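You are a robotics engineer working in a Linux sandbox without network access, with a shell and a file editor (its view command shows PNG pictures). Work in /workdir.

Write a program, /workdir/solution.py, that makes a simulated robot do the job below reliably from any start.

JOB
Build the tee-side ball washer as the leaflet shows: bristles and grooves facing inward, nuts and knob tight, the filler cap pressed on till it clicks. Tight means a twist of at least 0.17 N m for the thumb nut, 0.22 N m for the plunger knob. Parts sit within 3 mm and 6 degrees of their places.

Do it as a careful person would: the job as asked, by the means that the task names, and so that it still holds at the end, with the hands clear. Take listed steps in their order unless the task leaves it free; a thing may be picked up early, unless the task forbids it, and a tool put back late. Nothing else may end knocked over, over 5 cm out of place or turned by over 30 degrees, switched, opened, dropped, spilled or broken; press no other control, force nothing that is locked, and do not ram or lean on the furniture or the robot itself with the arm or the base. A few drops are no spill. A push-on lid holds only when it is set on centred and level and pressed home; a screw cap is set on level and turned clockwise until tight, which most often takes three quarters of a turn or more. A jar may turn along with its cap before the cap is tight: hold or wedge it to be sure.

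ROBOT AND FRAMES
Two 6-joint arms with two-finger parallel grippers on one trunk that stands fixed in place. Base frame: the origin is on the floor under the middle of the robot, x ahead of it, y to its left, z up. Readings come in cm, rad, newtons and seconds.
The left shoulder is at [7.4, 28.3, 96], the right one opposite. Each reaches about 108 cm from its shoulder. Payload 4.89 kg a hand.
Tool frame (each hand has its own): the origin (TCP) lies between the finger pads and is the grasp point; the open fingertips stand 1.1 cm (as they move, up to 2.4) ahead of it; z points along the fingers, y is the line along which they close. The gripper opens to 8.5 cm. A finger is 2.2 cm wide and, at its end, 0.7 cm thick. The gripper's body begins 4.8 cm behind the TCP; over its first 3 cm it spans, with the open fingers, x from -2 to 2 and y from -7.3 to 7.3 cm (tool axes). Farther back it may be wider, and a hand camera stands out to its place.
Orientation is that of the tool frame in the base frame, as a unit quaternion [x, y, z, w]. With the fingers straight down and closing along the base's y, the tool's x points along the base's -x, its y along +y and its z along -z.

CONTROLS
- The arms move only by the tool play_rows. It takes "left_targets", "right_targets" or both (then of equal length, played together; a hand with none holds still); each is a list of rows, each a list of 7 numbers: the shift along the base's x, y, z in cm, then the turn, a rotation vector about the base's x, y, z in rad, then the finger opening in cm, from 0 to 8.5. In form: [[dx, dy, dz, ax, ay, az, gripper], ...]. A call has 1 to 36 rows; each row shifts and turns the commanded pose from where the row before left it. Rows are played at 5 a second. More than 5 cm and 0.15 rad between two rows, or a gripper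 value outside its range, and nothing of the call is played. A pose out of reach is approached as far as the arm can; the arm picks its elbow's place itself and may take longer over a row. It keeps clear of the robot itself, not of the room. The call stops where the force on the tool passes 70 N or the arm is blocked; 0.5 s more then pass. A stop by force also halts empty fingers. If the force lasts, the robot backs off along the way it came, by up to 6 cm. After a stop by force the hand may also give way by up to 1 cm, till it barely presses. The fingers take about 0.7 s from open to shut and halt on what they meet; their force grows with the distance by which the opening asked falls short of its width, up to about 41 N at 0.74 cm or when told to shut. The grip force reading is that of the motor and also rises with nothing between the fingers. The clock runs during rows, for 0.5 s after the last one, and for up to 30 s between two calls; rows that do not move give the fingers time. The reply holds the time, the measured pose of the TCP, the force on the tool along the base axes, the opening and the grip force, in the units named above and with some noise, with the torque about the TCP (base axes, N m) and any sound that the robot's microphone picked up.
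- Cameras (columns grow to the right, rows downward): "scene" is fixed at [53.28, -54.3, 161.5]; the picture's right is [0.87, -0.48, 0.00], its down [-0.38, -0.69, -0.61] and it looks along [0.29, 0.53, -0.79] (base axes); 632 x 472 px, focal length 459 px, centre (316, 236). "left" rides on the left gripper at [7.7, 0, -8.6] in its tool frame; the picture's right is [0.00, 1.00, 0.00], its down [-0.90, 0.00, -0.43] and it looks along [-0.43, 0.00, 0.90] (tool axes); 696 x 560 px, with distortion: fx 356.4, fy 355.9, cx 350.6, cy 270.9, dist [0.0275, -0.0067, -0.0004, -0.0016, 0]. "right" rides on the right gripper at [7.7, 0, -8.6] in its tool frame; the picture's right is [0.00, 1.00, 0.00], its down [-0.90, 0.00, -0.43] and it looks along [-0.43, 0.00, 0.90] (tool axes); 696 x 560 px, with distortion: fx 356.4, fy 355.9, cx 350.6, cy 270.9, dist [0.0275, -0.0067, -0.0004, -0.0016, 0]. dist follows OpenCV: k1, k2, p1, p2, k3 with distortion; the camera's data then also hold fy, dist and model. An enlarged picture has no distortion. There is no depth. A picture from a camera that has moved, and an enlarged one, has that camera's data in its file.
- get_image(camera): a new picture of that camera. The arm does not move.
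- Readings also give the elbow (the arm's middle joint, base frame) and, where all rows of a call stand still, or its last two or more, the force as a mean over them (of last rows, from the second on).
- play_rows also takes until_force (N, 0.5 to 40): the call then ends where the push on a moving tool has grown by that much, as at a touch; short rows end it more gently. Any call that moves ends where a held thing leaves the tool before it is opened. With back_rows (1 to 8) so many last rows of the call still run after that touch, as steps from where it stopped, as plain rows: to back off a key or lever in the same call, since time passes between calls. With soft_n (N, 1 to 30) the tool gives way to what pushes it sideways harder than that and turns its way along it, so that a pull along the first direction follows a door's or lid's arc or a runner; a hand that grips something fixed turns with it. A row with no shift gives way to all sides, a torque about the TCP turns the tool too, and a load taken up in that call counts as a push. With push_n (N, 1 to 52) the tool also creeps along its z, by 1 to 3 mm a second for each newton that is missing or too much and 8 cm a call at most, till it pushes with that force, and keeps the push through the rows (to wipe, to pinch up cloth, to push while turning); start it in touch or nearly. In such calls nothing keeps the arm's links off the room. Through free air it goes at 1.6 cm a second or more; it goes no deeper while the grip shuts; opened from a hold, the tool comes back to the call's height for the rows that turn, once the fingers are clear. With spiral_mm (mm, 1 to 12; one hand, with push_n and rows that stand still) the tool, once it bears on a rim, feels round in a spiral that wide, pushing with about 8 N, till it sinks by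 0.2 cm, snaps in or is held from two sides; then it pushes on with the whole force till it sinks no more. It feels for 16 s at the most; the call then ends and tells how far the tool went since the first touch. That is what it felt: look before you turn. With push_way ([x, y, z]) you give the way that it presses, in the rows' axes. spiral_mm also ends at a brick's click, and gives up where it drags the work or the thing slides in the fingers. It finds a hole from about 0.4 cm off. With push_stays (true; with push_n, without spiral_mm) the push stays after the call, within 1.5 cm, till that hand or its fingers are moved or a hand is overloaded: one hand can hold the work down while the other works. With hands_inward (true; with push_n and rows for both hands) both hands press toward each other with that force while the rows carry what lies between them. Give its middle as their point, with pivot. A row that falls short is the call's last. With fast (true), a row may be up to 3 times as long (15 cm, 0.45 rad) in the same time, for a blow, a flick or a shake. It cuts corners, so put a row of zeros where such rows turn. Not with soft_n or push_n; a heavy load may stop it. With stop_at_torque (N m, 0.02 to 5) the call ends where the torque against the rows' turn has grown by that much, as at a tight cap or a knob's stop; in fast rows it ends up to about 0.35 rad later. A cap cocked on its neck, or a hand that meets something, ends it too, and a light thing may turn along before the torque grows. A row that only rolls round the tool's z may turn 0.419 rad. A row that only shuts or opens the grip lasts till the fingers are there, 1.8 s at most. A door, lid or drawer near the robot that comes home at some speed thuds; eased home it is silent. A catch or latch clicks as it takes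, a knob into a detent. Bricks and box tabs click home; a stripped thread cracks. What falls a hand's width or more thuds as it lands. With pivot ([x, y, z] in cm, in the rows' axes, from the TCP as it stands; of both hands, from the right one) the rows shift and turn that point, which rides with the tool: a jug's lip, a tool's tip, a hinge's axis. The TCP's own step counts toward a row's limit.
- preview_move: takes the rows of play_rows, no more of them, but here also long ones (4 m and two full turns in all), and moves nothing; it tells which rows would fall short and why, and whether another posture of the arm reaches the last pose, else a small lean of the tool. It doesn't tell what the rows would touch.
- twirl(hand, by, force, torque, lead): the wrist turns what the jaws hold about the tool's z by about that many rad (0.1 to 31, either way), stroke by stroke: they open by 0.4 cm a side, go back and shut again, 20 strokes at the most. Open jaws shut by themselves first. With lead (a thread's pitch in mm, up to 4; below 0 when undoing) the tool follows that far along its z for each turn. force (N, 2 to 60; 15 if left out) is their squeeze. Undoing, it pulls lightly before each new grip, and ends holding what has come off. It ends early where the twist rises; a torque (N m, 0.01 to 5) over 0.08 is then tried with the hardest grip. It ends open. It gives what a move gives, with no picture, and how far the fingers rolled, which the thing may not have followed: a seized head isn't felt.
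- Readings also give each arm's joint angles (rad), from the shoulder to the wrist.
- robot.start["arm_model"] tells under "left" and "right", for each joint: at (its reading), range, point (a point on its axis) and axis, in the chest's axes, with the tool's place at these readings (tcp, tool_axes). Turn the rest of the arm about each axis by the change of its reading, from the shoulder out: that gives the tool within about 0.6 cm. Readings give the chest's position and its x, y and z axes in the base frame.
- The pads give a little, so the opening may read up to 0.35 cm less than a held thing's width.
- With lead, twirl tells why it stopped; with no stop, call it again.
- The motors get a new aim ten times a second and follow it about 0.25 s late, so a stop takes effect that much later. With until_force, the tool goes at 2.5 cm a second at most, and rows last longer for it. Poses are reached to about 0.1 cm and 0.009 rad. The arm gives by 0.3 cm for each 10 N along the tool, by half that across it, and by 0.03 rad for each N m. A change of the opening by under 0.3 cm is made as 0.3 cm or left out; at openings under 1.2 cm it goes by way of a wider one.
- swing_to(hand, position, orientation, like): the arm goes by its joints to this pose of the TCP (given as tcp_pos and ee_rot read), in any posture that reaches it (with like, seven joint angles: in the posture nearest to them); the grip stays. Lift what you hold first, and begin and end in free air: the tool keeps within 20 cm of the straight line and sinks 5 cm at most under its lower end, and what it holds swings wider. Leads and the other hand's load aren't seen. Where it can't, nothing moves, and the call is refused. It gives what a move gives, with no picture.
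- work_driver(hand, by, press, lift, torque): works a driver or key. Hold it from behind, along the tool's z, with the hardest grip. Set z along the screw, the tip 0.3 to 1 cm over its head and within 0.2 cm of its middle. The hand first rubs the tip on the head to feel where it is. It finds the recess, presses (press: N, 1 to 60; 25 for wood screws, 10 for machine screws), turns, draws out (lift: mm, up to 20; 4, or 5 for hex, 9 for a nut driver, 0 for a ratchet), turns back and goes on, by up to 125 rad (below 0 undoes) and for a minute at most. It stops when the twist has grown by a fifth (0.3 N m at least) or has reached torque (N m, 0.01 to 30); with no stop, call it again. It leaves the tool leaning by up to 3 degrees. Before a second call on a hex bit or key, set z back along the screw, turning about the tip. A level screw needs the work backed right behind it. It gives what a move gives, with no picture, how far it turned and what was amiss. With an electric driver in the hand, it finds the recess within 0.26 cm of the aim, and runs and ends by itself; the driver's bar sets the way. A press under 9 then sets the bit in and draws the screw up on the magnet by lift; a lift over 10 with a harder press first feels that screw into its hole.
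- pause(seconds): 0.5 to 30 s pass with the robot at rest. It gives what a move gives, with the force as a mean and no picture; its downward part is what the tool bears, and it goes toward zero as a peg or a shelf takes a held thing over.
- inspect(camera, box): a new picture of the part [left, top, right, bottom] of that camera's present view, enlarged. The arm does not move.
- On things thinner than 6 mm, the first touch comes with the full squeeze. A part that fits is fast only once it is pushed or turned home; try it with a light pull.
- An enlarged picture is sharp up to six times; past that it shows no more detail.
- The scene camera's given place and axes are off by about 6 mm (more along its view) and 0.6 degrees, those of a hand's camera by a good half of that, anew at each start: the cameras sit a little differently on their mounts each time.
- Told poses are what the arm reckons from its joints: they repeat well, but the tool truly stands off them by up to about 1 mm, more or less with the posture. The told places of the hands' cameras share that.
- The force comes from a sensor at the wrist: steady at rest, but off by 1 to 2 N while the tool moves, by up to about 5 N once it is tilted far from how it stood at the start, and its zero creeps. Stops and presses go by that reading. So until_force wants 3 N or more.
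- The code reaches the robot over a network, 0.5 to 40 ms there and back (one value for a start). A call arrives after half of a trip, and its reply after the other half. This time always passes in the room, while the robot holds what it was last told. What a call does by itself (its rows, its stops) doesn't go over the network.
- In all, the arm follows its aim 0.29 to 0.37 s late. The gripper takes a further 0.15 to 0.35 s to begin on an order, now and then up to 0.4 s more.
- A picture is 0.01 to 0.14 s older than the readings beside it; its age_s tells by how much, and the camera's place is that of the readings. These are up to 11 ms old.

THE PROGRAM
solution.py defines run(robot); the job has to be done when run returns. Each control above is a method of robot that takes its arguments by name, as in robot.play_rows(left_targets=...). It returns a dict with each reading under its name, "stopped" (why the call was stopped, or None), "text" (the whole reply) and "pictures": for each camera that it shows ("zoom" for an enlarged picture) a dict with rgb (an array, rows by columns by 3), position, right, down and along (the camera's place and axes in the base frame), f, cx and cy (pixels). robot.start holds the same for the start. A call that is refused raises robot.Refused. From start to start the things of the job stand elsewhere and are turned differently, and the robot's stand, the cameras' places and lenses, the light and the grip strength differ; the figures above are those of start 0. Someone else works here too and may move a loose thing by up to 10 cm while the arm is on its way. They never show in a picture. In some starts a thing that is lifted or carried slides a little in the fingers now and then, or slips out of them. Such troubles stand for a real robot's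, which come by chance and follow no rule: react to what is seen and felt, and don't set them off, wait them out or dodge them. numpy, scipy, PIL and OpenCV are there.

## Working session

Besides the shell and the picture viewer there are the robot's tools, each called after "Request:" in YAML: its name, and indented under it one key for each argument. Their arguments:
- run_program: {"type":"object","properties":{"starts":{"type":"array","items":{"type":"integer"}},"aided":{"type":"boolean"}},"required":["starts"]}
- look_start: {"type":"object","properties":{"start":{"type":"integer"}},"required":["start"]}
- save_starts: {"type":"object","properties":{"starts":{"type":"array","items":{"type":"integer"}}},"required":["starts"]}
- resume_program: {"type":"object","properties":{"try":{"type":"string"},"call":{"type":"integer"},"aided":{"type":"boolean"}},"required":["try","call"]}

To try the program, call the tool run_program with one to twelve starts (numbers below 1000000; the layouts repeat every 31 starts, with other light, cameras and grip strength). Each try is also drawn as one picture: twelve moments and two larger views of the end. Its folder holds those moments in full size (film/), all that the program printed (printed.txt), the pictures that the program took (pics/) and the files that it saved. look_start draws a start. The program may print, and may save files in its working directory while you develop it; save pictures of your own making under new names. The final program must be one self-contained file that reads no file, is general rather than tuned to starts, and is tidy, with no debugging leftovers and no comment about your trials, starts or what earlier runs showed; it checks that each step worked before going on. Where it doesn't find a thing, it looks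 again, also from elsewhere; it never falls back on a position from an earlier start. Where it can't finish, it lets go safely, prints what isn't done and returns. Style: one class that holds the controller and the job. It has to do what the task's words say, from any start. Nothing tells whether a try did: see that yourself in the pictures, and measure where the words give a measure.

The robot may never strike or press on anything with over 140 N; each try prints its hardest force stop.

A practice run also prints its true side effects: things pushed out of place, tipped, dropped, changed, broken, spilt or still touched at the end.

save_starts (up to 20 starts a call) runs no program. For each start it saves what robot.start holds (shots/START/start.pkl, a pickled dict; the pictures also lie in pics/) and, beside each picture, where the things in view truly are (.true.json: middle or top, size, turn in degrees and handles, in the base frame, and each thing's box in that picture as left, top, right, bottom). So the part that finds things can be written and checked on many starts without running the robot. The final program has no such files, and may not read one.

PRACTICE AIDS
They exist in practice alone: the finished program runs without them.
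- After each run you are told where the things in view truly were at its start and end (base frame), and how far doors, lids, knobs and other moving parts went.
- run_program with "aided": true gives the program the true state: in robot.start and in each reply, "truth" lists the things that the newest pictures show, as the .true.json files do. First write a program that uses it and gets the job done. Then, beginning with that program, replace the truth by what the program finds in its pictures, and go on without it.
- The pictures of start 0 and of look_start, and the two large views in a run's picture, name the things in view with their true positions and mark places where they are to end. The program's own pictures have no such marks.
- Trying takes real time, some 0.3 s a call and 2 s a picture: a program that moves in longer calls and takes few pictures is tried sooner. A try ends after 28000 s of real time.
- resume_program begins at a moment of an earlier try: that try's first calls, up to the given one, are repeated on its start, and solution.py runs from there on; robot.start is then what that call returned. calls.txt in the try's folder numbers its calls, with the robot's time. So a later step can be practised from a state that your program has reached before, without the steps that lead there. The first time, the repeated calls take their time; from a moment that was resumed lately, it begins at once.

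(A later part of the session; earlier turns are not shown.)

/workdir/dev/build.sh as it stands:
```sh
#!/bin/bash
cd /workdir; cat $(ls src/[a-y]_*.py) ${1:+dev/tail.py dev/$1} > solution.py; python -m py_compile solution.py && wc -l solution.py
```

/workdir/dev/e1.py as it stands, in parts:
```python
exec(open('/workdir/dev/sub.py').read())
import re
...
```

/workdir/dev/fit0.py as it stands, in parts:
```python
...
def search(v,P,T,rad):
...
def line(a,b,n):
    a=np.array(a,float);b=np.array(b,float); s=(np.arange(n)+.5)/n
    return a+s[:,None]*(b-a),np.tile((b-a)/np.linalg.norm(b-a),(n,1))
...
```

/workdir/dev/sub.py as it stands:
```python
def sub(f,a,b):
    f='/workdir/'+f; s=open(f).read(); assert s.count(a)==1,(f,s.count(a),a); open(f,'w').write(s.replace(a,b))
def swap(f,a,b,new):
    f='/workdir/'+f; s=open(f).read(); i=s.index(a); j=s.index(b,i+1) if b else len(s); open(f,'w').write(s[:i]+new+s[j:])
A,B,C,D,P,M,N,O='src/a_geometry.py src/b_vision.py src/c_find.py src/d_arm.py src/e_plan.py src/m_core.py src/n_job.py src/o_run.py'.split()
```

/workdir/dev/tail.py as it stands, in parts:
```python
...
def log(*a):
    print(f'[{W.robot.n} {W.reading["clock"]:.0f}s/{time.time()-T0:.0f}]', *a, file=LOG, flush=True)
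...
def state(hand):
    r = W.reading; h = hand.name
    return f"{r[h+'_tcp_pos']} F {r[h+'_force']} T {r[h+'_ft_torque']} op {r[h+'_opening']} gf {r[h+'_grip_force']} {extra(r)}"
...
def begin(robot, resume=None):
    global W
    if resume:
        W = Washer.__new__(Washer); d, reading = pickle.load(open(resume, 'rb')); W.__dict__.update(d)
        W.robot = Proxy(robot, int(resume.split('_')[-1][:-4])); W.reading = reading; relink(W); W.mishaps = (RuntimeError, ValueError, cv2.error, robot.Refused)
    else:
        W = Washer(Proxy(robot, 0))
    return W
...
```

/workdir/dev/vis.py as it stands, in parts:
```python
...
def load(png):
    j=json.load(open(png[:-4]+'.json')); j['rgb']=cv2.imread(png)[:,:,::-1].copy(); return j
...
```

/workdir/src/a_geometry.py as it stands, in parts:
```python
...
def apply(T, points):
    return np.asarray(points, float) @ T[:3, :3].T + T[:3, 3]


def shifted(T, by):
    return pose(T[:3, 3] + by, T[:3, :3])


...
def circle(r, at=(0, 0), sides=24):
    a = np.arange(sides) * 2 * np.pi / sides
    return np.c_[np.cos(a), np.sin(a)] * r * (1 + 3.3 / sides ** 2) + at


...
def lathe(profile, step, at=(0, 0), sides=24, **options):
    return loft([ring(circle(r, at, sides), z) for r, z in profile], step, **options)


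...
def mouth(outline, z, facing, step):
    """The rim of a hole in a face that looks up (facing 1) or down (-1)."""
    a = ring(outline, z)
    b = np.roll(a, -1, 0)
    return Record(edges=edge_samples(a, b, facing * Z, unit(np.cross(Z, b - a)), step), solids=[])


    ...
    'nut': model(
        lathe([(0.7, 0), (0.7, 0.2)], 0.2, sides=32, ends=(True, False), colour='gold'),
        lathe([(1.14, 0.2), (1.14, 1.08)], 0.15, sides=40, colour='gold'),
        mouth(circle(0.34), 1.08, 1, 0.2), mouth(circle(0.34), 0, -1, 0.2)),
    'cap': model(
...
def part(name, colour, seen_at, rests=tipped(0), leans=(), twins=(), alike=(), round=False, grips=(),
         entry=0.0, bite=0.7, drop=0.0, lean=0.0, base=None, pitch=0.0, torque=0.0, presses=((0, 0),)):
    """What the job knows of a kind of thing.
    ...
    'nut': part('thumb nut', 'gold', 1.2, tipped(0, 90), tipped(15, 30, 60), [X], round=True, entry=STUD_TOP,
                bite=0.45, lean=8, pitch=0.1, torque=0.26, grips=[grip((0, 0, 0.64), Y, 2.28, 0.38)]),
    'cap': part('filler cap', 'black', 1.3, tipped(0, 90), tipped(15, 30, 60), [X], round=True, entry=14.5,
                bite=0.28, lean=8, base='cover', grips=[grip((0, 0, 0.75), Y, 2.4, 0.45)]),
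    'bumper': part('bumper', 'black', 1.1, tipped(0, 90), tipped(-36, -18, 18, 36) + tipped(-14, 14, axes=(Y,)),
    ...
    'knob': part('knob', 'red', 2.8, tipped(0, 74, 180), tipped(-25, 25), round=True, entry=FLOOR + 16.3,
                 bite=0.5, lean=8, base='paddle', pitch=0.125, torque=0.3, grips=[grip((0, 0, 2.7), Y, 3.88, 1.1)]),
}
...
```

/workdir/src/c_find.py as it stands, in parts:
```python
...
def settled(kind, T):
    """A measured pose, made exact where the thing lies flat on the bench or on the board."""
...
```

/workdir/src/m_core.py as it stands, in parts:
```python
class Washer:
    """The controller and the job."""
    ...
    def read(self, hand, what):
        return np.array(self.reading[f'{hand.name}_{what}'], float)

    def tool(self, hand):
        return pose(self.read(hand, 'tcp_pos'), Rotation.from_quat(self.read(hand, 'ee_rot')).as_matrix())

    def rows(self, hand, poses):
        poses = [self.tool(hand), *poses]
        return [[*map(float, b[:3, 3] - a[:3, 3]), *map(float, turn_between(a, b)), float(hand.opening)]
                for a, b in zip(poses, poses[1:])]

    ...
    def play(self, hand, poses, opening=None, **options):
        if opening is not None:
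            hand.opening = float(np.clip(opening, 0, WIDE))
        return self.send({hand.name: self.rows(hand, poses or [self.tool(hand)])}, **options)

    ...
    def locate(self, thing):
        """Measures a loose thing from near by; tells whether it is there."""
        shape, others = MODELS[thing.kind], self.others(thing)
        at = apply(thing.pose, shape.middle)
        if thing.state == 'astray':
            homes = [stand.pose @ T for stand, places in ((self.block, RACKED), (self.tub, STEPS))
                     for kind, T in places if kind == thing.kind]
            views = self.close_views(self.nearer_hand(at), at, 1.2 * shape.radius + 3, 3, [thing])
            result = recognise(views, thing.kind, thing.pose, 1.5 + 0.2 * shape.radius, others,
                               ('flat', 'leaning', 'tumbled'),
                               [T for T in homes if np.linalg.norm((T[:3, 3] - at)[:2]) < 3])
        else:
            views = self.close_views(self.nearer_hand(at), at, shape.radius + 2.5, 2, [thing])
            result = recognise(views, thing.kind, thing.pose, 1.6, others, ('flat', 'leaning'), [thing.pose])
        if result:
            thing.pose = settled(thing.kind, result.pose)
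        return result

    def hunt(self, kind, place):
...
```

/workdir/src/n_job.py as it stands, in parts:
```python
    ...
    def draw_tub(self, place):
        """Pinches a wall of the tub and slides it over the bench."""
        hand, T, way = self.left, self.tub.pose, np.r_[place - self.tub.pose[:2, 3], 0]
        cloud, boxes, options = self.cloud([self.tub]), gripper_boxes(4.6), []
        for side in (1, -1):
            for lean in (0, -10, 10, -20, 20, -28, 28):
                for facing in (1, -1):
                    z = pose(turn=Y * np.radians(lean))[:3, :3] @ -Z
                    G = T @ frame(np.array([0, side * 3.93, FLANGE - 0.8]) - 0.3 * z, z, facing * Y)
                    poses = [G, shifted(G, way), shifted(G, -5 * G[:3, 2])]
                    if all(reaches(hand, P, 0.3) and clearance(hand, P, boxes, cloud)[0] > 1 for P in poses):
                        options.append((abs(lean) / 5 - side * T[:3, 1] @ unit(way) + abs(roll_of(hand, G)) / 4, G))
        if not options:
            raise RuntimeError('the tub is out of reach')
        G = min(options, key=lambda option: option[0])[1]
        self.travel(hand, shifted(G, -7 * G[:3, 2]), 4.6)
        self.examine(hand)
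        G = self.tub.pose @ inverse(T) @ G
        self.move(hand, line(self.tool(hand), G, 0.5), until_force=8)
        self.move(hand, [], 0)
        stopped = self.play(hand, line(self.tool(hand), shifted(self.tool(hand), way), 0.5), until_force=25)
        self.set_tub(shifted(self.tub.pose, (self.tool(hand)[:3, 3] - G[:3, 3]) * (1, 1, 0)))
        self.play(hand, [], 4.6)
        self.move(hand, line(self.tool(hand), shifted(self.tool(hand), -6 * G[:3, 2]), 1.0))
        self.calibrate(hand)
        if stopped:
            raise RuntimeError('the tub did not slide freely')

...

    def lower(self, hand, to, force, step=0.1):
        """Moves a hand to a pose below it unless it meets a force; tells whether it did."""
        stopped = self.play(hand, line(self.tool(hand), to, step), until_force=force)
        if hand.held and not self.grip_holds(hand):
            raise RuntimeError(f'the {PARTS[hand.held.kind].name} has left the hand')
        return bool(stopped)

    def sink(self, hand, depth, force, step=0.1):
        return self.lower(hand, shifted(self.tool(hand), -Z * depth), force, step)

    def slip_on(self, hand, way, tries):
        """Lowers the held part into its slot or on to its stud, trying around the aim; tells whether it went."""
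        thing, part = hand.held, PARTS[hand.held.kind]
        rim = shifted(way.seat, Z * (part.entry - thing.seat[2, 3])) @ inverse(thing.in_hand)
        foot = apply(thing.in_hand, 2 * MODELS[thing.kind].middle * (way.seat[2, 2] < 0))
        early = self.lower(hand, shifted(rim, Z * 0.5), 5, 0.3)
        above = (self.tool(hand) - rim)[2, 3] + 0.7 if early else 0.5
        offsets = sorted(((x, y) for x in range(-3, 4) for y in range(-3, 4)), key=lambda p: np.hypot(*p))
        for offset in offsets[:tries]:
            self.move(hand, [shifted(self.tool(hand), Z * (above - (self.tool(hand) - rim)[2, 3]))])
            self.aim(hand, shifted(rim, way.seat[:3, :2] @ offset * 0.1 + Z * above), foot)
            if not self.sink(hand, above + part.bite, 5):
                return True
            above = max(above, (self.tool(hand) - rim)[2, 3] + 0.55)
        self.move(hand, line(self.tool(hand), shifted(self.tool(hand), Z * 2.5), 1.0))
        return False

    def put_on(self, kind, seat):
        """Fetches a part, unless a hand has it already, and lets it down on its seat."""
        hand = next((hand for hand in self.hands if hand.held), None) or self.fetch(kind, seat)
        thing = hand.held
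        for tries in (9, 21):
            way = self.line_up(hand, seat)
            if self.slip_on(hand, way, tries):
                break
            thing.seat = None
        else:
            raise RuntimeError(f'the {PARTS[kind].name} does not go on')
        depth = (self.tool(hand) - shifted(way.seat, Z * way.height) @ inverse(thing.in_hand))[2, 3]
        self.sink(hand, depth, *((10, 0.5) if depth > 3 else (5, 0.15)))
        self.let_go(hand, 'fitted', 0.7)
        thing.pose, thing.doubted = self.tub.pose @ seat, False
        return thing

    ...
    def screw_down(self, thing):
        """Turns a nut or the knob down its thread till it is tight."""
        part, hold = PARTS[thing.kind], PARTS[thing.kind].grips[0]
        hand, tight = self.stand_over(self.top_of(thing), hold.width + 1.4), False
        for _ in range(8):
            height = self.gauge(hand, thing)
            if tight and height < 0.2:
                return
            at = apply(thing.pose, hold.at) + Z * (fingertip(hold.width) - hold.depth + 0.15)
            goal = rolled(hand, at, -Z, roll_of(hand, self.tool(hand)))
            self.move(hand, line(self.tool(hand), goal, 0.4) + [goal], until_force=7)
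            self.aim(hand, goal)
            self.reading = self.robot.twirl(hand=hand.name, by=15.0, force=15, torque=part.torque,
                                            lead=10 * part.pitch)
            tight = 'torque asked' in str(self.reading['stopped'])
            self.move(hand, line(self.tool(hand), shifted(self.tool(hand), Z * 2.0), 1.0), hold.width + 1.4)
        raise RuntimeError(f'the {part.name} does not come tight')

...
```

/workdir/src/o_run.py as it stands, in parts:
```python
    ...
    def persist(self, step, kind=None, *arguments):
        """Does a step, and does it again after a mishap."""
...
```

View /tmp/o.png

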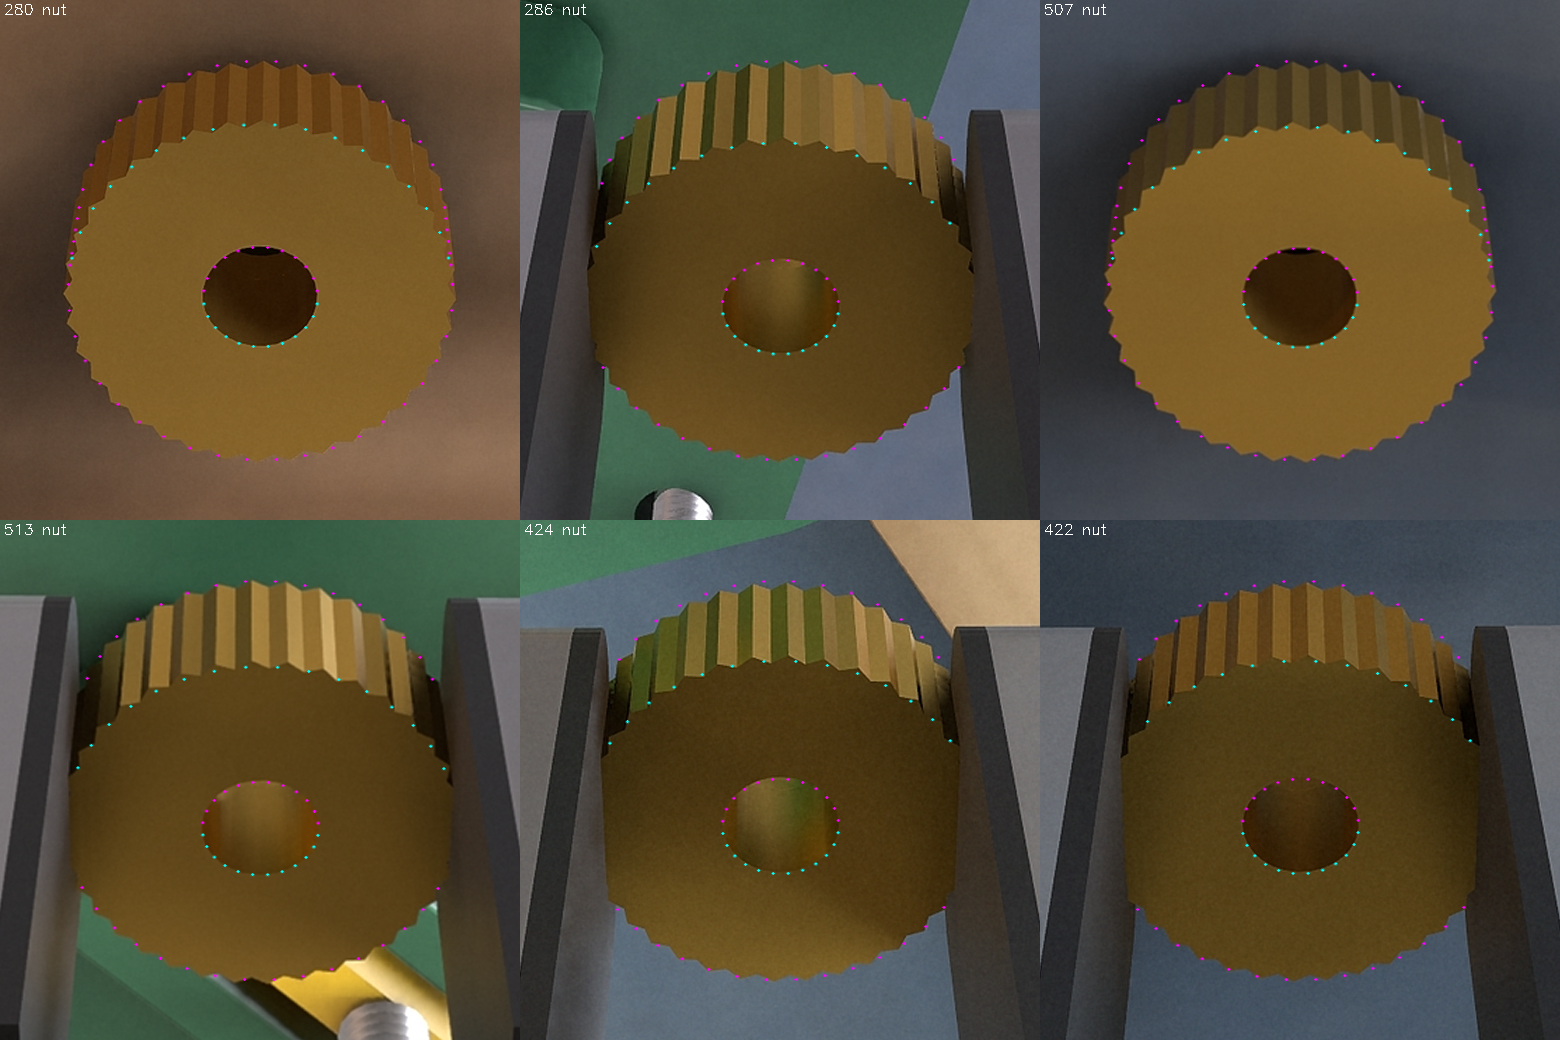

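```bash
cd /workdir && python - <<'E'
import re,glob,numpy as np,collections
Z=collections.defaultdict(list); L=collections.defaultdict(list)
for d in glob.glob('runs/028*')+glob.glob('runs/026*'):
    hand='r'
    for l in open(d+'/log.txt'):
        m=re.search(r'recognise (\w+) \[.*?\] \[(.*?)\] yaw \S+ tilt (\S+) found',l)
        if m and float(m[3])<3:
            z=float(m[2].split()[2]); 
            if abs(z-round(z))<0.25: Z[m[1]].append(z-round(z))
        m=re.search(r'picks (\w+) (left|right)',l)
        if m: kind,hand=m[1],m[2]
        m=re.search(r'load TRUE-EST \[(.*?)\].*est (\S+) ',l)
        if m:
            v=np.array(m[1].split(),float)
            if abs(v).max()<0.3: L[kind,hand].append(v)
for k,v in Z.items(): print(k,len(v),np.mean(v).round(3),np.std(v).round(3))
for k,v in sorted(L.items()): print(k,len(v),np.mean(v,0).round(3),np.std(v,0).round(3))
E
python - <<'E'
import json
for t in json.load(open('/workdir/shots/7/pics/000_scene.true.json'))['things']:
    if 'nut' in t['name'] or 'cap' in t['name']: print(t)
E
```

```text
cover 45 0.035 0.04
gasket 13 0.119 0.084
nut 156 0.069 0.049
cap 21 0.03 0.056
bumper 22 0.035 0.049
knob 24 0.031 0.046
('bumper', 'left') 14 [-0.009  0.011  0.002] [0.068 0.054 0.038]
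('bumper', 'right') 30 [-0.015 -0.009 -0.004] [0.053 0.051 0.052]
('cap', 'right') 1 [ 0.    0.   -0.09] [0. 0. 0.]
('cover', 'left') 65 [-0.022  0.012 -0.019] [0.041 0.05  0.037]
('cover', 'right') 8 [ 0.018 -0.008 -0.027] [0.028 0.049 0.032]
('gasket', 'left') 12 [ 0.005  0.003 -0.053] [0.054 0.022 0.078]
('gasket', 'right') 36 [ 0.013  0.001 -0.019] [0.057 0.058 0.081]
('knob', 'left') 6 [-0.025  0.047 -0.017] [0.031 0.042 0.033]
('knob', 'right') 42 [-0.022 -0.001 -0.004] [0.045 0.049 0.03 ]
('nut', 'left') 20 [-0.075  0.023  0.022] [0.07  0.087 0.054]
('nut', 'right') 291 [-0.055  0.012  0.019] [0.052 0.051 0.047]
('paddle', 'left') 44 [0.01  0.019 0.017] [0.05  0.047 0.036]
('rail', 'left') 87 [-0.006 -0.003 -0.004] [0.049 0.053 0.043]
('strip', 'left') 172 [ 0.004 -0.004 -0.014] [0.044 0.048 0.049]
('strip', 'right') 2 [-0.075  0.01  -0.045] [0.045 0.02  0.035]
{'name': 'thumb nut', 'centre': [84.0, -34.8, 74.5], 'size': [2.3, 2.3, 1.1], 'yaw': -98.0, 'tilt': 0, 'foot_top_z': [74.0, 75.1], 'box': [415, 121, 425, 130]}
{'name': 'thumb nut', 'centre': [93.0, -13.0, 75.0], 'size': [2.3, 2.3, 1.1], 'yaw': -30.0, 'tilt': 60, 'foot_top_z': [73.5, 76.6], 'box': [338, 161, 347, 172]}
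{'name': 'thumb nut', 'centre': [99.0, -24.2, 74.5], 'size': [2.3, 2.3, 1.1], 'yaw': 101.0, 'tilt': 0, 'foot_top_z': [74.0, 75.1], 'box': [339, 126, 348, 134]}
{'name': 'thumb nut', 'centre': [80.5, -19.0, 75.5], 'size': [2.3, 2.3, 1.1], 'yaw': -39.0, 'tilt': 0, 'foot_top_z': [75.0, 76.1], 'box': [400, 163, 411, 173]}
```

```bash
cd /workdir && for r in 028_start25 028_start27 028_start28 028_start7 028_start29 028_start13 028_start24 026_start12; do echo $r; awk '/STEP cap/{f=1} /STEP bumper/{f=0} f' runs/$r/log.txt | grep "> rows\|gauge\|in_hand" | sed -E 's/^\[([0-9]+) [0-9]+s\/[0-9]+\] +/\1 /; s/  +/ /g; s/T \[[^]]*\] //' | tail -9 | cut -c1-170; done
```

```text
028_start25
444 in_hand [-0.031 -0.009 2.855] [ 0.2 -0. -57.3] op 2.34
446 in_hand [-0.041 -0.021 2.855] [ 0.2 -0. -57.3] op 2.34
451 > rows r until_force=5 [72.72, -0.26, 91.36] F [0.4, -0.1, 1.8] op 2.34 gf 27.6 stopped in row 8 TOUCH 
455 > rows r until_force=5 [72.67, -0.38, 91.3] F [1.2, -0.6, 1.4] op 2.34 gf 28.5 stopped in row 4 TOUCH 
459 gauge cap 0.17 
465 > rows r until_force=28 [72.83, -0.16, 91.45] F [-1.2, -1.9, 27.8] op 0.0 gf 17.8 heard: snap
468 gauge cap 0.16 
028_start27
463 in_hand [ 0.05 -0.034 2.757] [ 0. -0. -57.3] op 2.4
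465 in_hand [ 0.042 -0.027 2.757] [ 0. 0. -57.3] op 2.4
470 > rows r until_force=5 [71.27, 0.01, 91.27] F [-0.6, 0.3, 1.7] op 2.4 gf 33.6 stopped in row 8 TOUCH 
472 > rows r until_force=5 [71.29, 0.0, 91.28] F [-1.3, 0.2, 1.4] op 2.4 gf 33.8 stopped in row 9 TOUCH 
478 > rows r until_force=5 [71.26, -0.13, 91.25] F [-1.1, 0.1, 2.0] op 2.4 gf 33.6 stopped in row 4 TOUCH 
482 gauge cap 0.26 
486 > rows r until_force=28 [71.28, -0.13, 91.5] F [-0.9, 0.2, 2.6] op 0.0 gf 24.3 heard: snap | sto TOUCH stopped in row 24 (right hand): the force on the tool changed b
489 gauge cap 0.16 
028_start28
591 in_hand [-0.031 -0.02 2.836] [ 0.2 0. -57.3] op 2.36
593 in_hand [-0.022 -0.005 2.836] [ 0.2 0. -57.3] op 2.36
599 > rows l until_force=5 [76.17, 13.71, 91.32] F [0.3, 0.8, 0.5] op 2.36 gf 25.5 stopped in row 8 TOUCH 
601 > rows l until_force=5 [76.16, 13.7, 91.35] F [0.5, 1.1, 0.3] op 2.36 gf 26.1 stopped in row 9 TOUCH 
604 > rows l until_force=5 [76.31, 13.64, 91.33] F [1.0, 0.9, 0.9] op 2.36 gf 26.4 stopped in row 9 TOUCH 
608 > rows l until_force=5 [76.19, 13.76, 91.33] F [0.5, 1.1, 0.9] op 2.36 gf 25.9 stopped in row 4 TOUCH 
612 gauge cap 0.24 
617 > rows l until_force=28 [76.36, 13.82, 91.53] F [0.8, 1.1, 4.1] op 0.0 gf 16.0 heard: snap | sto TOUCH stopped in row 22 (left hand): the force on the tool changed by
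620 gauge cap 0.17 
028_start7
586 > rows r [72.91, 8.82, 93.59] F [-0.5, -0.2, -0.8] op 0.0 gf 16.8 stops so far: 1, the hardest at 70 N
587 > rows r until_force=8 [72.79, 8.88, 92.06] F [-0.9, -0.4, -0.6] op 0.0 gf 17.2 stops so far: 1, the hardest at 70 N
588 > rows r [72.79, 8.86, 92.2] F [-0.4, -0.3, -0.3] op 0.0 gf 16.9 stops so far: 1, the hardest at 70 N
589 > rows r [72.92, 8.8, 92.1] F [-0.5, 0.4, -0.2] op 0.0 gf 17.2 stops so far: 1, the hardest at 70 N
590 > rows r [72.91, 8.9, 92.1] F [-0.4, -0.2, -0.2] op 0.0 gf 16.9 stops so far: 1, the hardest at 70 N
591 > rows r until_force=28 [72.88, 8.9, 91.47] F [-4.3, -2.9, 26.8] op 0.0 gf 11.4 heard: snap | stops so far: 1, the hardest at 70 N
592 > rows r [72.89, 8.85, 92.87] F [-0.8, -0.1, -1.2] op 0.0 gf 16.6 stops so far: 1, the hardest at 70 N
593 > rows r [72.8, 8.94, 93.68] F [-0.4, -0.6, -0.9] op 4.97 gf 0.0 stops so far: 1, the hardest at 70 N
594 gauge cap -0.01 
028_start29
422 in_hand [0.01 0.005 2.856] [ -0.1 0. -57.3] op 2.35
424 in_hand [-0.026 0.007 2.856] [ -0.1 -0. -57.3] op 2.35
434 gauge cap 0.06 
438 > rows r until_force=28 [70.6, 3.16, 91.5] F [-0.5, 1.3, 0.8] op 0.0 gf 31.4 heard: snap | sto TOUCH stopped in row 22 (right hand): the force on the tool changed by 
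441 gauge cap 0.06 
028_start13
579 in_hand [ 0.08 -0.01 2.827] [ -0.1 -0. -57.3] op 2.4
581 in_hand [ 0.051 -0.006 2.827] [ -0.1 0. -57.3] op 2.4
591 gauge cap 0.09 
595 > rows r until_force=28 [76.62, 3.66, 91.55] F [-0.9, 0.8, 3.9] op 0.0 gf 13.9 heard: snap | sto TOUCH stopped in row 22 (right hand): the force on the tool changed b
598 gauge cap -0.02 
028_start24
482 in_hand [0.857 0.024 2.688] [-23.3 0. -52.3] op 2.4
484 in_hand [ 0.868 -0.006 2.689] [-23.3 -0. -52.3] op 2.4
497 in_hand [-0.043 0.004 2.877] [ 0.2 -0. -57.3] op 2.4
499 in_hand [0.09 0.011 2.737] [ -5.4 -0. -57. ] op 2.4
504 > rows r until_force=5 [65.54, 6.87, 91.34] F [1.8, -1.2, 2.0] op 2.4 gf 27.0 stopped in row 8 TOUCH 
512 gauge cap 0.24 
516 > rows r until_force=28 [65.7, 6.95, 91.47] F [0.4, -0.8, 3.5] op 0.0 gf 16.8 heard: snap | sto TOUCH stopped in row 22 (right hand): the force on the tool changed by
519 gauge cap 0.11 
026_start12
426 in_hand [-0.051 0.033 2.786] [ 0.2 -0. -57.3] op 2.35
428 in_hand [-0.064 0.029 2.786] [ 0.2 -0. -57.3] op 2.35
433 > rows r until_force=5 [65.5, 4.59, 91.26] F [0.4, -0.2, 1.1] op 2.35 gf 29.0 stopped in row 8 TOUCH 
437 > rows r until_force=5 [65.48, 4.51, 91.27] F [0.2, -0.4, 1.2] op 2.35 gf 29.1 stopped in row 3 TOUCH 
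441 gauge cap 0.17 
446 > rows r until_force=28 [65.67, 4.53, 91.42] F [-0.2, -0.5, 2.4] op 0.0 gf 18.9 heard: snap | sto TOUCH stopped in row 22 (right hand): the force on the tool changed 
449 gauge cap 0.17 
```

```bash
cd /workdir && dev/L 028_start30 661 765 170 | grep -v "stock" | head -40; echo; dev/L 028_start22 495 560 190 | grep -v "fit nut\|stock" | head -30
```

```text
673 STEP nut
686 glimpses [682, 684, 686] [[73.7, -2.7, 89.0]]
692 recognise nut [688, 690, 692] [74.5 -2.24 87.89] yaw 0.8 tilt 0.0 found 0.94 n 127 ev 0.41 ov 0.38 3.9s
692 located nut TRUE-EST [ 0. 0.04 -0.13] yaw 110.0 tilt 0 (est 0.8 0.0)
692 hunt nut [72. 4.] astray [74.5 -2.24 87.89] yaw 0.8 tilt 0.0 TRUE-EST [ 0. 0.04 -0.13] yaw 110.0 tilt 0 (est 0.8 0.0) 6s
692 picks nut left tool [74.5 -2.24 90.67] yaw 150.8 tilt 180.0 w 2.28 op 4.279 cost 1.1 2.8s
695 fit nut 695 [74.43 -2.23 87.89] y0.9 f0.77 n48 d [-0.06 0.01 -0. ] [0. 0.3 0. ]
701 > rows l [74.45, -2.3, 93.12] F [-0.9, 1.7, -1.5] T [-0.25, -0.15, 0.0] op 0.0 gf 21.4 stopped in row 3 (left hand): the held thing left the tool; the commanded pose 
701 TROUBLE RuntimeError('stopped in row 3 (left hand): the held thing left the tool; the commanded pose is now the measured one') @ move < take < fetch < put_on < fit_pa
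720 glimpses [716, 718, 720] []
720 hunt nut [74. -2.] None 2s
720 STEP nut
733 glimpses [729, 731, 733] []
733 hunt nut [73. 3.] None 1s
746 glimpses [742, 744, 746] []
746 hunt nut [87. 35.] None 0s
758 TROUBLE RuntimeError('the thumb nut is not to be seen') @ find < fetch < put_on < fit_part

500 recognise nut [496, 498, 500] [66.45 10.95 75.1 ] yaw -2.9 tilt 180.0 found 0.79 n 248 ev 0.58 ov 0.77 2.9s
500 located nut TRUE-EST [-0.05 0.05 -0.04] yaw 96.0 tilt 180 (est -2.9 180.0)
500 picks nut None 16.8s
500 picks nut right tool [65.13 11.8 76.12] yaw -32.9 tilt 116.0 w 2.28 op 4.279 cost 12.9 17.8s
502 TROUBLE RuntimeError('the right hand fell short') @ go < travel < take < bring_near < fetch < put_on < fit_part
515 STEP nut
522 recognise nut [518, 520, 522] [66.43 10.96 75.14] yaw 1.8 tilt 180.0 found 0.75 n 250 ev 0.53 ov 0.79 3.5s
522 located nut TRUE-EST [-0.03 0.04 -0.04] yaw 96.0 tilt 180 (est 1.8 180.0)
522 picks nut None 18.5s
522 picks nut right tool [65.77 9.72 76.39] yaw 61.8 tilt 124.0 w 2.28 op 4.279 cost 14.5 18.1s
530 took nut [65.75, 9.71, 78.83] F [-0.9, 0.3, -1.1] T [0.05, -0.11, -0.06] op 2.11 gf 34.1 
531 in_hand [-0.342 -0.027 2.245] [-47.8 0.1 31.6] op 2.11
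531 load TRUE-EST [ 0.01 -0.08 0.26] yaw 84.0 tilt 180 (est 2.0 178.9)
531 parking [ 69.92 -12.54 75.14] yaw 61.7 tilt 90.0 lift 0.00 cost 8.2
533 in_hand [-0.274 -0.012 2.138] [-48. 0.1 31.3] op 2.11
533 load TRUE-EST [-0.06 0.11 0.03] yaw -121.0 tilt 91 (est 62.0 89.9)
540 recognise nut [538, 540] [ 69.75 -12.36 75.05] yaw 62.9 tilt 90.0 found 0.88 n 149 ev 0.61 ov 0.64 0.6s
540 located nut TRUE-EST [ 0.07 0.01 -0.04] yaw -117.0 tilt 90 (est 62.9 90.0)
540 picks nut None 4.0s
540 picks nut right tool [ 71.83 -13.43 76.67] yaw 152.9 tilt 132.0 w 2.28 op 4.279 cost 7.1 4.8s
548 took nut [71.91, -13.51, 79.21] F [-0.4, -1.3, -0.4] T [0.11, 0.01, -0.08] op 2.11 gf 33.5 
549 in_hand [ 0.449 -0.027 2.835] [-38.4 -0.1 -42.5] op 2.11
549 load TRUE-EST [-0.03 0.08 -0.05] yaw -117.0 tilt 90 (est 62.8 90.3)
549 parking [ 70.4 -12.8 74. ] yaw 92.8 tilt 0.0 lift 0.21 cost 2.7
551 in_hand [0.46 0.02 2.835] [-38.5 -0.1 -42.5] op 2.11
551 load TRUE-EST [ 0.05 0.04 -0.01] yaw -19.0 tilt 0 (est 92.8 0.2)
558 recognise nut [556, 558] [ 70.36 -12.75 74.05] yaw -0.5 tilt 0.0 found 0.82 n 127 ev 0.42 ov 0.75 0.9s
558 located nut TRUE-EST [ 0.04 0.05 -0.04] yaw -19.0 tilt 0 (est -0.5 0.0)
558 picks nut right tool [ 70.36 -12.75 76.78] yaw 179.5 tilt 180.0 w 2.28 op 4.279 cost 1.1 3.0s
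```

```bash
cd /workdir && dev/L 028_start22 28 90 230 | grep -v "stock\|fit tub \[" | head -24; echo; dev/L 028_start7 28 75 330 | grep -v "stock\|fit tub \[" | head -24;  echo; dev/L 028_start19 335 395 250 | grep -v "stock\|fit " | head -34
```

```text
28 calibrate left [86.62 0.72 74. ] yaw 155.0 tilt 0.0 [-0.134 -0.298 0.116] [-7.597 0.361 -2.412]
32 fit rack [76.95 27.9 74. ] yaw -113.9 tilt 0.0 found 0.80 n 792 ev 2.00 ov 0.00
32 fit rack [84.77 24.43 74. ] yaw 65.9 tilt 0.0 found 0.42 n 814 ev -0.52 ov 0.00
32 fit rack [87.76 25.25 74. ] yaw 85.6 tilt 0.0 found 0.10 n 745 ev -2.48 ov 0.00
32 fit rack [75.42 30.88 74. ] yaw -135.3 tilt 0.0 found 0.26 n 741 ev -1.50 ov 0.00
32 fit rack [76.95 27.9 74. ] yaw -113.9 tilt 0.0 found 0.84 n 792 ev 2.23 ov 0.00
32 fit rack [76.95 27.9 74. ] yaw -113.9 tilt 0.0 found 0.84 n 792 ev 2.23 ov 0.00
32 fit rack [76.95 27.9 74. ] yaw -113.9 tilt 0.0 found 0.84 n 792 ev 2.23 ov 0.00
32 stand [86.62 0.722] -> [75. 3.] [] cost 7.0 0.1s
34 fit tub 34 [86.59 0.73 73.92] y155.1 f0.85 n242 d [-0.03 0.01 -0.08] [0. 0.1 0.1]
37 > rows l until_force=25 [74.77, -0.78, 85.8] F [3.2, -1.9, -8.3] T [0.1, 0.19, -0.32] op 3.2 gf 33.7 stopped in row 24 TOUCH 
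49 calibrate left [77.32 1.36 74. ] yaw 135.3 tilt 0.0 [-0.238 -0.245 0.079] [-6.837 3.197 2.873]
49 TROUBLE RuntimeError('the tub did not slide freely') @ draw_tub < bring_tub_near
67 stand [77.357 1.315] -> [76.5 4.5] [] cost 10.5 0.1s
69 fit tub 69 [77.28 1.34 73.97] y135.3 f0.90 n248 d [-0.07 0.02 -0.03] [ 0.1 0. -0.4]
84 calibrate left [76.86 3.89 74. ] yaw 139.3 tilt 0.0 [-0.17 -0.143 0.103] [-1.508 2.152 -1.839]
84 stand [76.86 3.893] -> [76.86 3.893] [] cost 8.0 0.0s
84 STEP strip
84 picks strip left tool [77.68 19.37 87.2 ] yaw -114.4 tilt 180.0 w 0.7 op 2.7 cost 2.3 0.6s
86 fit strip 86 [77.92 19.21 74.61] y-114.0 f1.00 n55 d [ 0.23 -0.16 0.01] [-0.4 -0.4 0.4]

28 calibrate left [73.57 13.21 74. ] yaw 77.8 tilt 0.0 [-0.224 0.095 -0.052] [ 3.672 -1.838 -3.039]
32 fit rack [82.33 41.39 74. ] yaw -114.0 tilt 0.0 found 0.84 n 773 ev 2.20 ov 0.00
32 fit rack [90.15 37.88 74. ] yaw 65.7 tilt 0.0 found 0.46 n 825 ev -0.30 ov 0.00
32 fit rack [94.46 38.93 74. ] yaw 82.4 tilt 0.0 found 0.16 n 779 ev -2.23 ov 0.00
32 fit rack [81.42 45.11 74. ] yaw -138.6 tilt 0.0 found 0.18 n 706 ev -1.90 ov 0.00
32 fit rack [82.32 41.39 74. ] yaw -114.0 tilt 0.0 found 0.85 n 773 ev 2.26 ov 0.00
32 fit rack [82.32 41.39 74. ] yaw -114.0 tilt 0.0 found 0.85 n 773 ev 2.26 ov 0.00
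32 fit rack [82.32 41.39 74. ] yaw -114.0 tilt 0.0 found 0.85 n 773 ev 2.26 ov 0.00
32 stand [73.574 13.211] -> [69. 6.] ['cover'] cost 4.7 0.0s
37 recognise cover [35, 37] [65.58 -4.01 74.04] yaw -172.0 tilt 0.6 found 0.92 n 433 ev 1.93 ov 0.78 1.0s
37 located cover TRUE-EST [ 0.02 0.09 -0. ] yaw -172.0 tilt 0 (est -172.0 0.0)
37 picks cover left tool [65.58 -3.99 78.35] yaw -172.0 tilt 180.0 w 2.6 op 3.3 cost 6.7 8.2s
40 fit cover 40 [65.59 -3.97 74.02] y-171.6 f0.89 n167 d [0.01 0.02 0.02] [-1. 0.3 0.4]
46 took cover [65.68, -3.9, 80.92] F [0.3, 0.1, -2.2] T [0.0, 0.05, -0.02] op 2.56 gf 21.1 
47 fit cover 47 [65.58 -4. 76.56] y-171.5 f0.92 n140 d [-0.02 -0. 0. ] [0.1 0.3 0.3]
47 fit cover 47 [65.58 -4. 76.56] y-171.5 f0.92 n140 d [-0.02 -0. 0. ] [0.1 0.3 0.3]
47 fit cover 47 [65.58 -4. 76.59] y-171.5 f0.91 n139 d [-0.02 0. 0.04] [0.2 0. 0.3]
47 fit cover 47 [65.58 -4. 76.58] y-171.5 f0.92 n139 d [-0.02 -0. 0.33] [0.2 0.1 0.3]
47 fit cover 47 [65.56 -4.03 76.44] y-171.6 f0.72 n140 d [-0.04 -0.03 0.49] [-0.3 1.2 0.2]
47 fit cover 47 [65.62 -4.07 75.64] y-171.6 f0.32 n142 d [ 0.02 -0.07 -0.02] [-0.1 0.3 0.1]
47 fit cover 47 [65.62 -3.95 75.45] y-171.4 f0.33 n144 d [0.02 0.05 0.1 ] [0. 0.1 0.3]
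47 fit cover 47 [65.65 -4. 75.05] y-171.5 f0.29 n143 d [ 0.05 0. -0.01] [ 0.1 -0.6 0.3]
47 fit cover 47 [65.66 -4.02 74.64] y-171.4 f0.30 n146 d [ 0.07 -0.02 -0.11] [-0.1 -0. 0.3]
47 fit cover 47 [65.67 -4. 74.54] y-171.5 f0.26 n149 d [ 0.07 -0. 0.08] [-0. -0.1 0.2]

337 > rows l until_force=5 [63.44, 6.07, 91.77] F [0.5, -0.1, 0.5] T [0.03, 0.03, -0.02] op 2.24 gf 36.8 stopped in row 11 TOUCH 
341 > rows l until_force=5 [63.6, 5.97, 91.09] F [0.2, -0.6, 0.3] T [0.05, 0.01, -0.01] op 2.11 gf 37.5 stopped in row 4 TOUCH 
345 gauge nut 0.84 TRUE-EST [ 0.15 -0.07 -0.28] yaw -162.0 tilt 0 (est -50.6 0.0)
347 > twirl l by=15.0 force=15 torque=0.26 lead=1.0 [63.87, 5.95, 91.32] F [-0.2, -0.6, 0.2] T [0.12, -0.04, -0.01] op 3.23 gf 0.0 fingers rolled: 14.992 | strokes: 6
349 gauge nut 0.45 TRUE-EST [ 0.05 0.02 -0.09] yaw 59.0 tilt 0 (est -51.0 0.0)
352 > twirl l by=15.0 force=15 torque=0.26 lead=1.0 [63.85, 5.94, 90.95] F [-0.1, -0.1, 0.4] T [0.04, -0.02, -0.01] op 3.23 gf 0.1 fingers rolled: 14.992 | strokes: 6
354 gauge nut 0.33 TRUE-EST [ 0.03 -0.06 -0.17] yaw -80.0 tilt 0 (est -51.2 0.0)
356 > twirl l by=15.0 force=15 torque=0.26 lead=1.0 [63.88, 5.98, 90.77] F [0.3, -0.4, 0.0] T [0.11, 0.04, -0.02] op 3.23 gf 0.0 fingers rolled: 7.854 | strokes: 5 | stopped: the twist at the wrist rose to the torque asked for
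358 gauge nut 0.22 TRUE-EST [ 0.01 0.03 -0.04] yaw -174.0 tilt 0 (est -50.8 0.0)
360 > twirl l by=15.0 force=15 torque=0.26 lead=1.0 [63.88, 5.98, 90.62] F [0.0, -0.1, 0.3] T [0.03, 0.0, 0.0] op 3.23 gf 0.0 fingers rolled: 0.017 | strokes: 2 | stopped: the twist at the wrist rose to the torque asked for
362 gauge nut 0.23 TRUE-EST [ 0. 0.04 -0.04] yaw -179.0 tilt 0 (est -51.3 0.0)
364 > twirl l by=15.0 force=15 torque=0.26 lead=1.0 [63.93, 5.94, 90.66] F [0.1, -0.9, 0.2] T [0.14, 0.02, 0.0] op 3.23 gf 0.1 fingers rolled: 0.0 | strokes: 2 | stopped: the twist at the wrist rose to the torque asked for
366 gauge nut 0.24 TRUE-EST [ 0.02 0.04 -0.04] yaw 177.0 tilt 0 (est -50.6 0.0)
371 > twirl l by=15.0 force=15 torque=0.26 lead=1.0 [63.9, 5.97, 90.6] F [0.3, -0.4, 0.3] T [0.1, 0.02, -0.01] op 3.23 gf 0.0 fingers rolled: 0.0 | strokes: 2 | stopped: the twist at the wrist rose to the torque asked for
373 gauge nut 0.25 TRUE-EST [ 0.14 -0.01 -0.29] yaw 177.0 tilt 0 (est -50.9 0.0)
376 > twirl l by=15.0 force=15 torque=0.26 lead=1.0 [63.75, 6.02, 90.93] F [0.2, -0.4, 0.4] T [0.08, 0.0, 0.0] op 3.23 gf 0.0 fingers rolled: 0.0 | strokes: 2 | stopped: the twist at the wrist rose to the torque asked for
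378 gauge nut 0.24 TRUE-EST [ 0.01 0.04 -0.04] yaw 177.0 tilt 0 (est -50.8 0.0)
381 > twirl l by=15.0 force=15 torque=0.26 lead=1.0 [63.79, 6.01, 90.65] F [0.1, -0.7, 0.4] T [0.13, 0.01, 0.01] op 3.23 gf 0.1 fingers rolled: 0.0 | strokes: 2 | stopped: the twist at the wrist rose to the torque asked for
382 TROUBLE RuntimeError('the thumb nut does not come tight') @ screw_down < fit_part
395 STEP nut
```

```bash
cd /workdir && dev/L 028_start7 48 70 400 | grep -v "stock\|fit tub \[\|fit cover" | sed 's/stops so far.*70 N//' | head -14; grep -h "until_force=25" runs/02[68]*/log.txt | cut -c1-200; sed -n '50,60p' runs/028_start7/calls.txt; ls runs/028_start7/film | head -20
```

```text
49 in_hand [ 0.085 -0.022 4.365] [ -0.2 -0.2 -57.3] op 2.56
49 load TRUE-EST [ 0.04 0.02 -0.01] yaw -142.0 tilt 1 (est -141.4 0.4)
52 stand [73.574 13.211] -> [69. 6.] [] cost 3.2 0.0s
54 fit tub 54 [73.6 13.16 73.99] y78.0 f0.75 n242 d [ 0.03 -0.05 -0.01] [-0.1 -0. 0.2]
57 > rows l until_force=25 [65.26, 7.12, 85.37] F [-6.5, -5.5, 0.9] T [0.01, 0.04, 0.1] op 3.56 gf 21.1  (the readings are from after the stop); the commanded pose is now the measured one
58 > rows l [65.2, 7.24, 85.33] F [-2.4, 3.2, -0.7] T [0.05, 0.06, 0.06] op 4.56 gf 0.1 
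59 > rows l [65.47, 7.3, 91.33] F [-0.1, 0.0, -0.5] T [0.0, 0.01, -0.02] op 4.64 gf 0.1 
60 > rows l [68.02, 8.43, 97.97] F [-0.3, -0.1, 0.1] T [0.01, -0.05, -0.01] op 8.52 gf 0.0 
62 > rows l [58.97, 7.26, 105.15] F [-1.0, -0.6, -0.6] T [0.12, -0.15, -0.06] op 8.52 gf 0.1 
64 > rows l [73.89, 3.49, 98.03] F [1.2, 0.0, 0.1] T [-0.01, 0.2, -0.05] op 8.52 gf 0.0 
66 > rows l [56.12, 2.8, 101.72] F [-0.6, -1.6, -0.9] T [0.14, -0.12, 0.14] op 8.52 gf 0.0 
68 > rows l [66.82, 5.31, 97.97] F [0.2, 0.0, 0.5] T [-0.01, 0.05, 0.02] op 8.52 gf 0.0 
69 calibrate left [69.29 8.22 74. ] yaw 102.2 tilt 0.0 [-0.236 0.035 -0.055] [ 1.132 -1.661 -0.676]
69 TROUBLE RuntimeError('the tub did not slide freely') @ draw_tub < bring_tub_near
[37 80s/106]    > rows l until_force=25 [74.77, -0.78, 85.8] F [3.2, -1.9, -8.3] T [0.1, 0.19, -0.32] op 3.2 gf 33.7 stopped in row 24 TOUCH 
[57 131s/166]    > rows l until_force=25 [65.26, 7.12, 85.37] F [-6.5, -5.5, 0.9] T [0.01, 0.04, 0.1] op 3.56 gf 21.1 stops so far: 1, the hardest at 70 N | stopped in row 18 (left hand): the force on
50 113.1 s play_rows
51 114.4 s play_rows
52 115.8 s play_rows
53 121.8 s play_rows
54 121.8 s inspect
55 125.3 s play_rows
56 126.7 s play_rows
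57 131.2 s play_rows
58 132.8 s play_rows
59 134.7 s play_rows
60 141.8 s play_rows
00_0s.png
01_36s.png
02_100s.png
03_152s.png
04_230s.png
05_361s.png
06_500s.png
07_853s.png
08_1063s.png
09_1274s.png
10_1638s.png
11_1916s.png
```

```bash
cd /workdir && cat > /tmp/e.py <<'E'
exec(open('/workdir/dev/sub.py').read())
sub(A,"""        lathe([(0.7, 0), (0.7, 0.2)], 0.2, sides=32, ends=(True, False), colour='gold'),
        lathe([(1.14, 0.2), (1.14, 1.08)], 0.15, sides=40, colour='gold'),
        mouth(circle(0.34), 1.08, 1, 0.2), mouth(circle(0.34), 0, -1, 0.2)),""",
"""        lathe([(0.7, 0), (0.7, 0.25)], 0.2, sides=32, ends=(True, False), colour='gold'),
        lathe([(1.14, 0.25), (1.14, 1.1)], 0.15, sides=40, colour='gold'),
        mouth(circle(0.34), 1.1, 1, 0.2), mouth(circle(0.34), 0, -1, 0.2)),""")
sub(A,"bite=0.45, lean=8, pitch=0.1,","bite=0.42, lean=8, pitch=0.1,")
sub(A,"bite=0.28, lean=8, base='cover'","bite=0.3, lean=8, base='cover'")
sub(A,"bite=0.5, lean=8, base='paddle'","bite=0.35, lean=8, base='paddle'")
sub(N,"""        offsets = sorted(((x, y) for x in range(-3, 4) for y in range(-3, 4)), key=lambda p: np.hypot(*p))
""","""        offsets = sorted(((x + y / 2, y * 0.87) for x in range(-3, 4) for y in range(-3, 4)),
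                         key=lambda offset: np.hypot(*offset))
""")
sub(N,"""            if not self.sink(hand, above + part.bite, 5):
                return True
            above = max(above, (self.tool(hand) - rim)[2, 3] + 0.55)
""","""            self.sink(hand, above + part.bite + 0.4, 5)
            height = (self.tool(hand) - rim)[2, 3]
            if height < -part.bite:
                return True
            above = max(above, height + 0.55)
""")
sub(N,"for tries in (9, 21):","for tries in (13, 31):")
sub(N,'''    def lower(self, hand, to, force, step=0.1):
        """Moves a hand to a pose below it unless it meets a force; tells whether it did."""''','''    def lower(self, hand, to, force, step=0.1):
        """Moves a hand to a pose below it unless it meets a force; tells whether it met one."""''')
sub(N,"hold.width + 1.4), False\n","hold.width + 1.4), 0\n")
sub(N,"if tight and height < 0.2:","if tight and height < (0.2 if tight == 1 else 0.35):")
sub(N,"tight = 'torque asked' in str(self.reading['stopped'])","tight = tight + 1 if 'torque asked' in str(self.reading['stopped']) else 0")
sub(N,"""        stopped = self.play(hand, line(self.tool(hand), shifted(self.tool(hand), way), 0.5), until_force=25)
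""","""        corners = [shifted(self.tool(hand), shift) for shift in (0 * Z, 0.7 * Z, way + 0.7 * Z, way)]
        stopped = self.play(hand, [P for a, b in zip(corners, corners[1:]) for P in line(a, b, 0.5)], until_force=25)
""")
sub(N,'"""Pinches a wall of the tub and slides it over the bench."""','"""Pinches a wall of the tub, takes most of its weight and draws it over the bench."""')
sub(M,"""        if result:
            thing.pose = settled(thing.kind, result.pose)
        return result
""","""        if result is None or any(other.kind == thing.kind and other.state in ('fitted', 'racked') and np.linalg.norm(
                apply(other.pose, shape.middle) - apply(result.pose, shape.middle)) < 1.0 for other in others):
            return False
        thing.pose = settled(thing.kind, result.pose)
        return True
""")
E
python /tmp/e.py; cat > dev/x9.py <<'E'
_send = Washer.send
def send(self, rows, **o):
    if o.get('until_force') == 25:
        r = rows['left']
        for i in range(0, len(r), 5):
            s = _send(self, {'left': r[i:i + 5]}, **o); log('   drag', state(self.left))
            if s: return s
        return None
    return _send(self, rows, **o)
Washer.send = send
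def run(robot):
    w = begin(robot)
    try:
        w.persist(w.get_bearings); w.persist(w.bring_tub_near); print('ok')
    except Exception: log(traceback.format_exc()); print('FAILED')
E
dev/build.sh x9.py
```

```text
2207 solution.py
```

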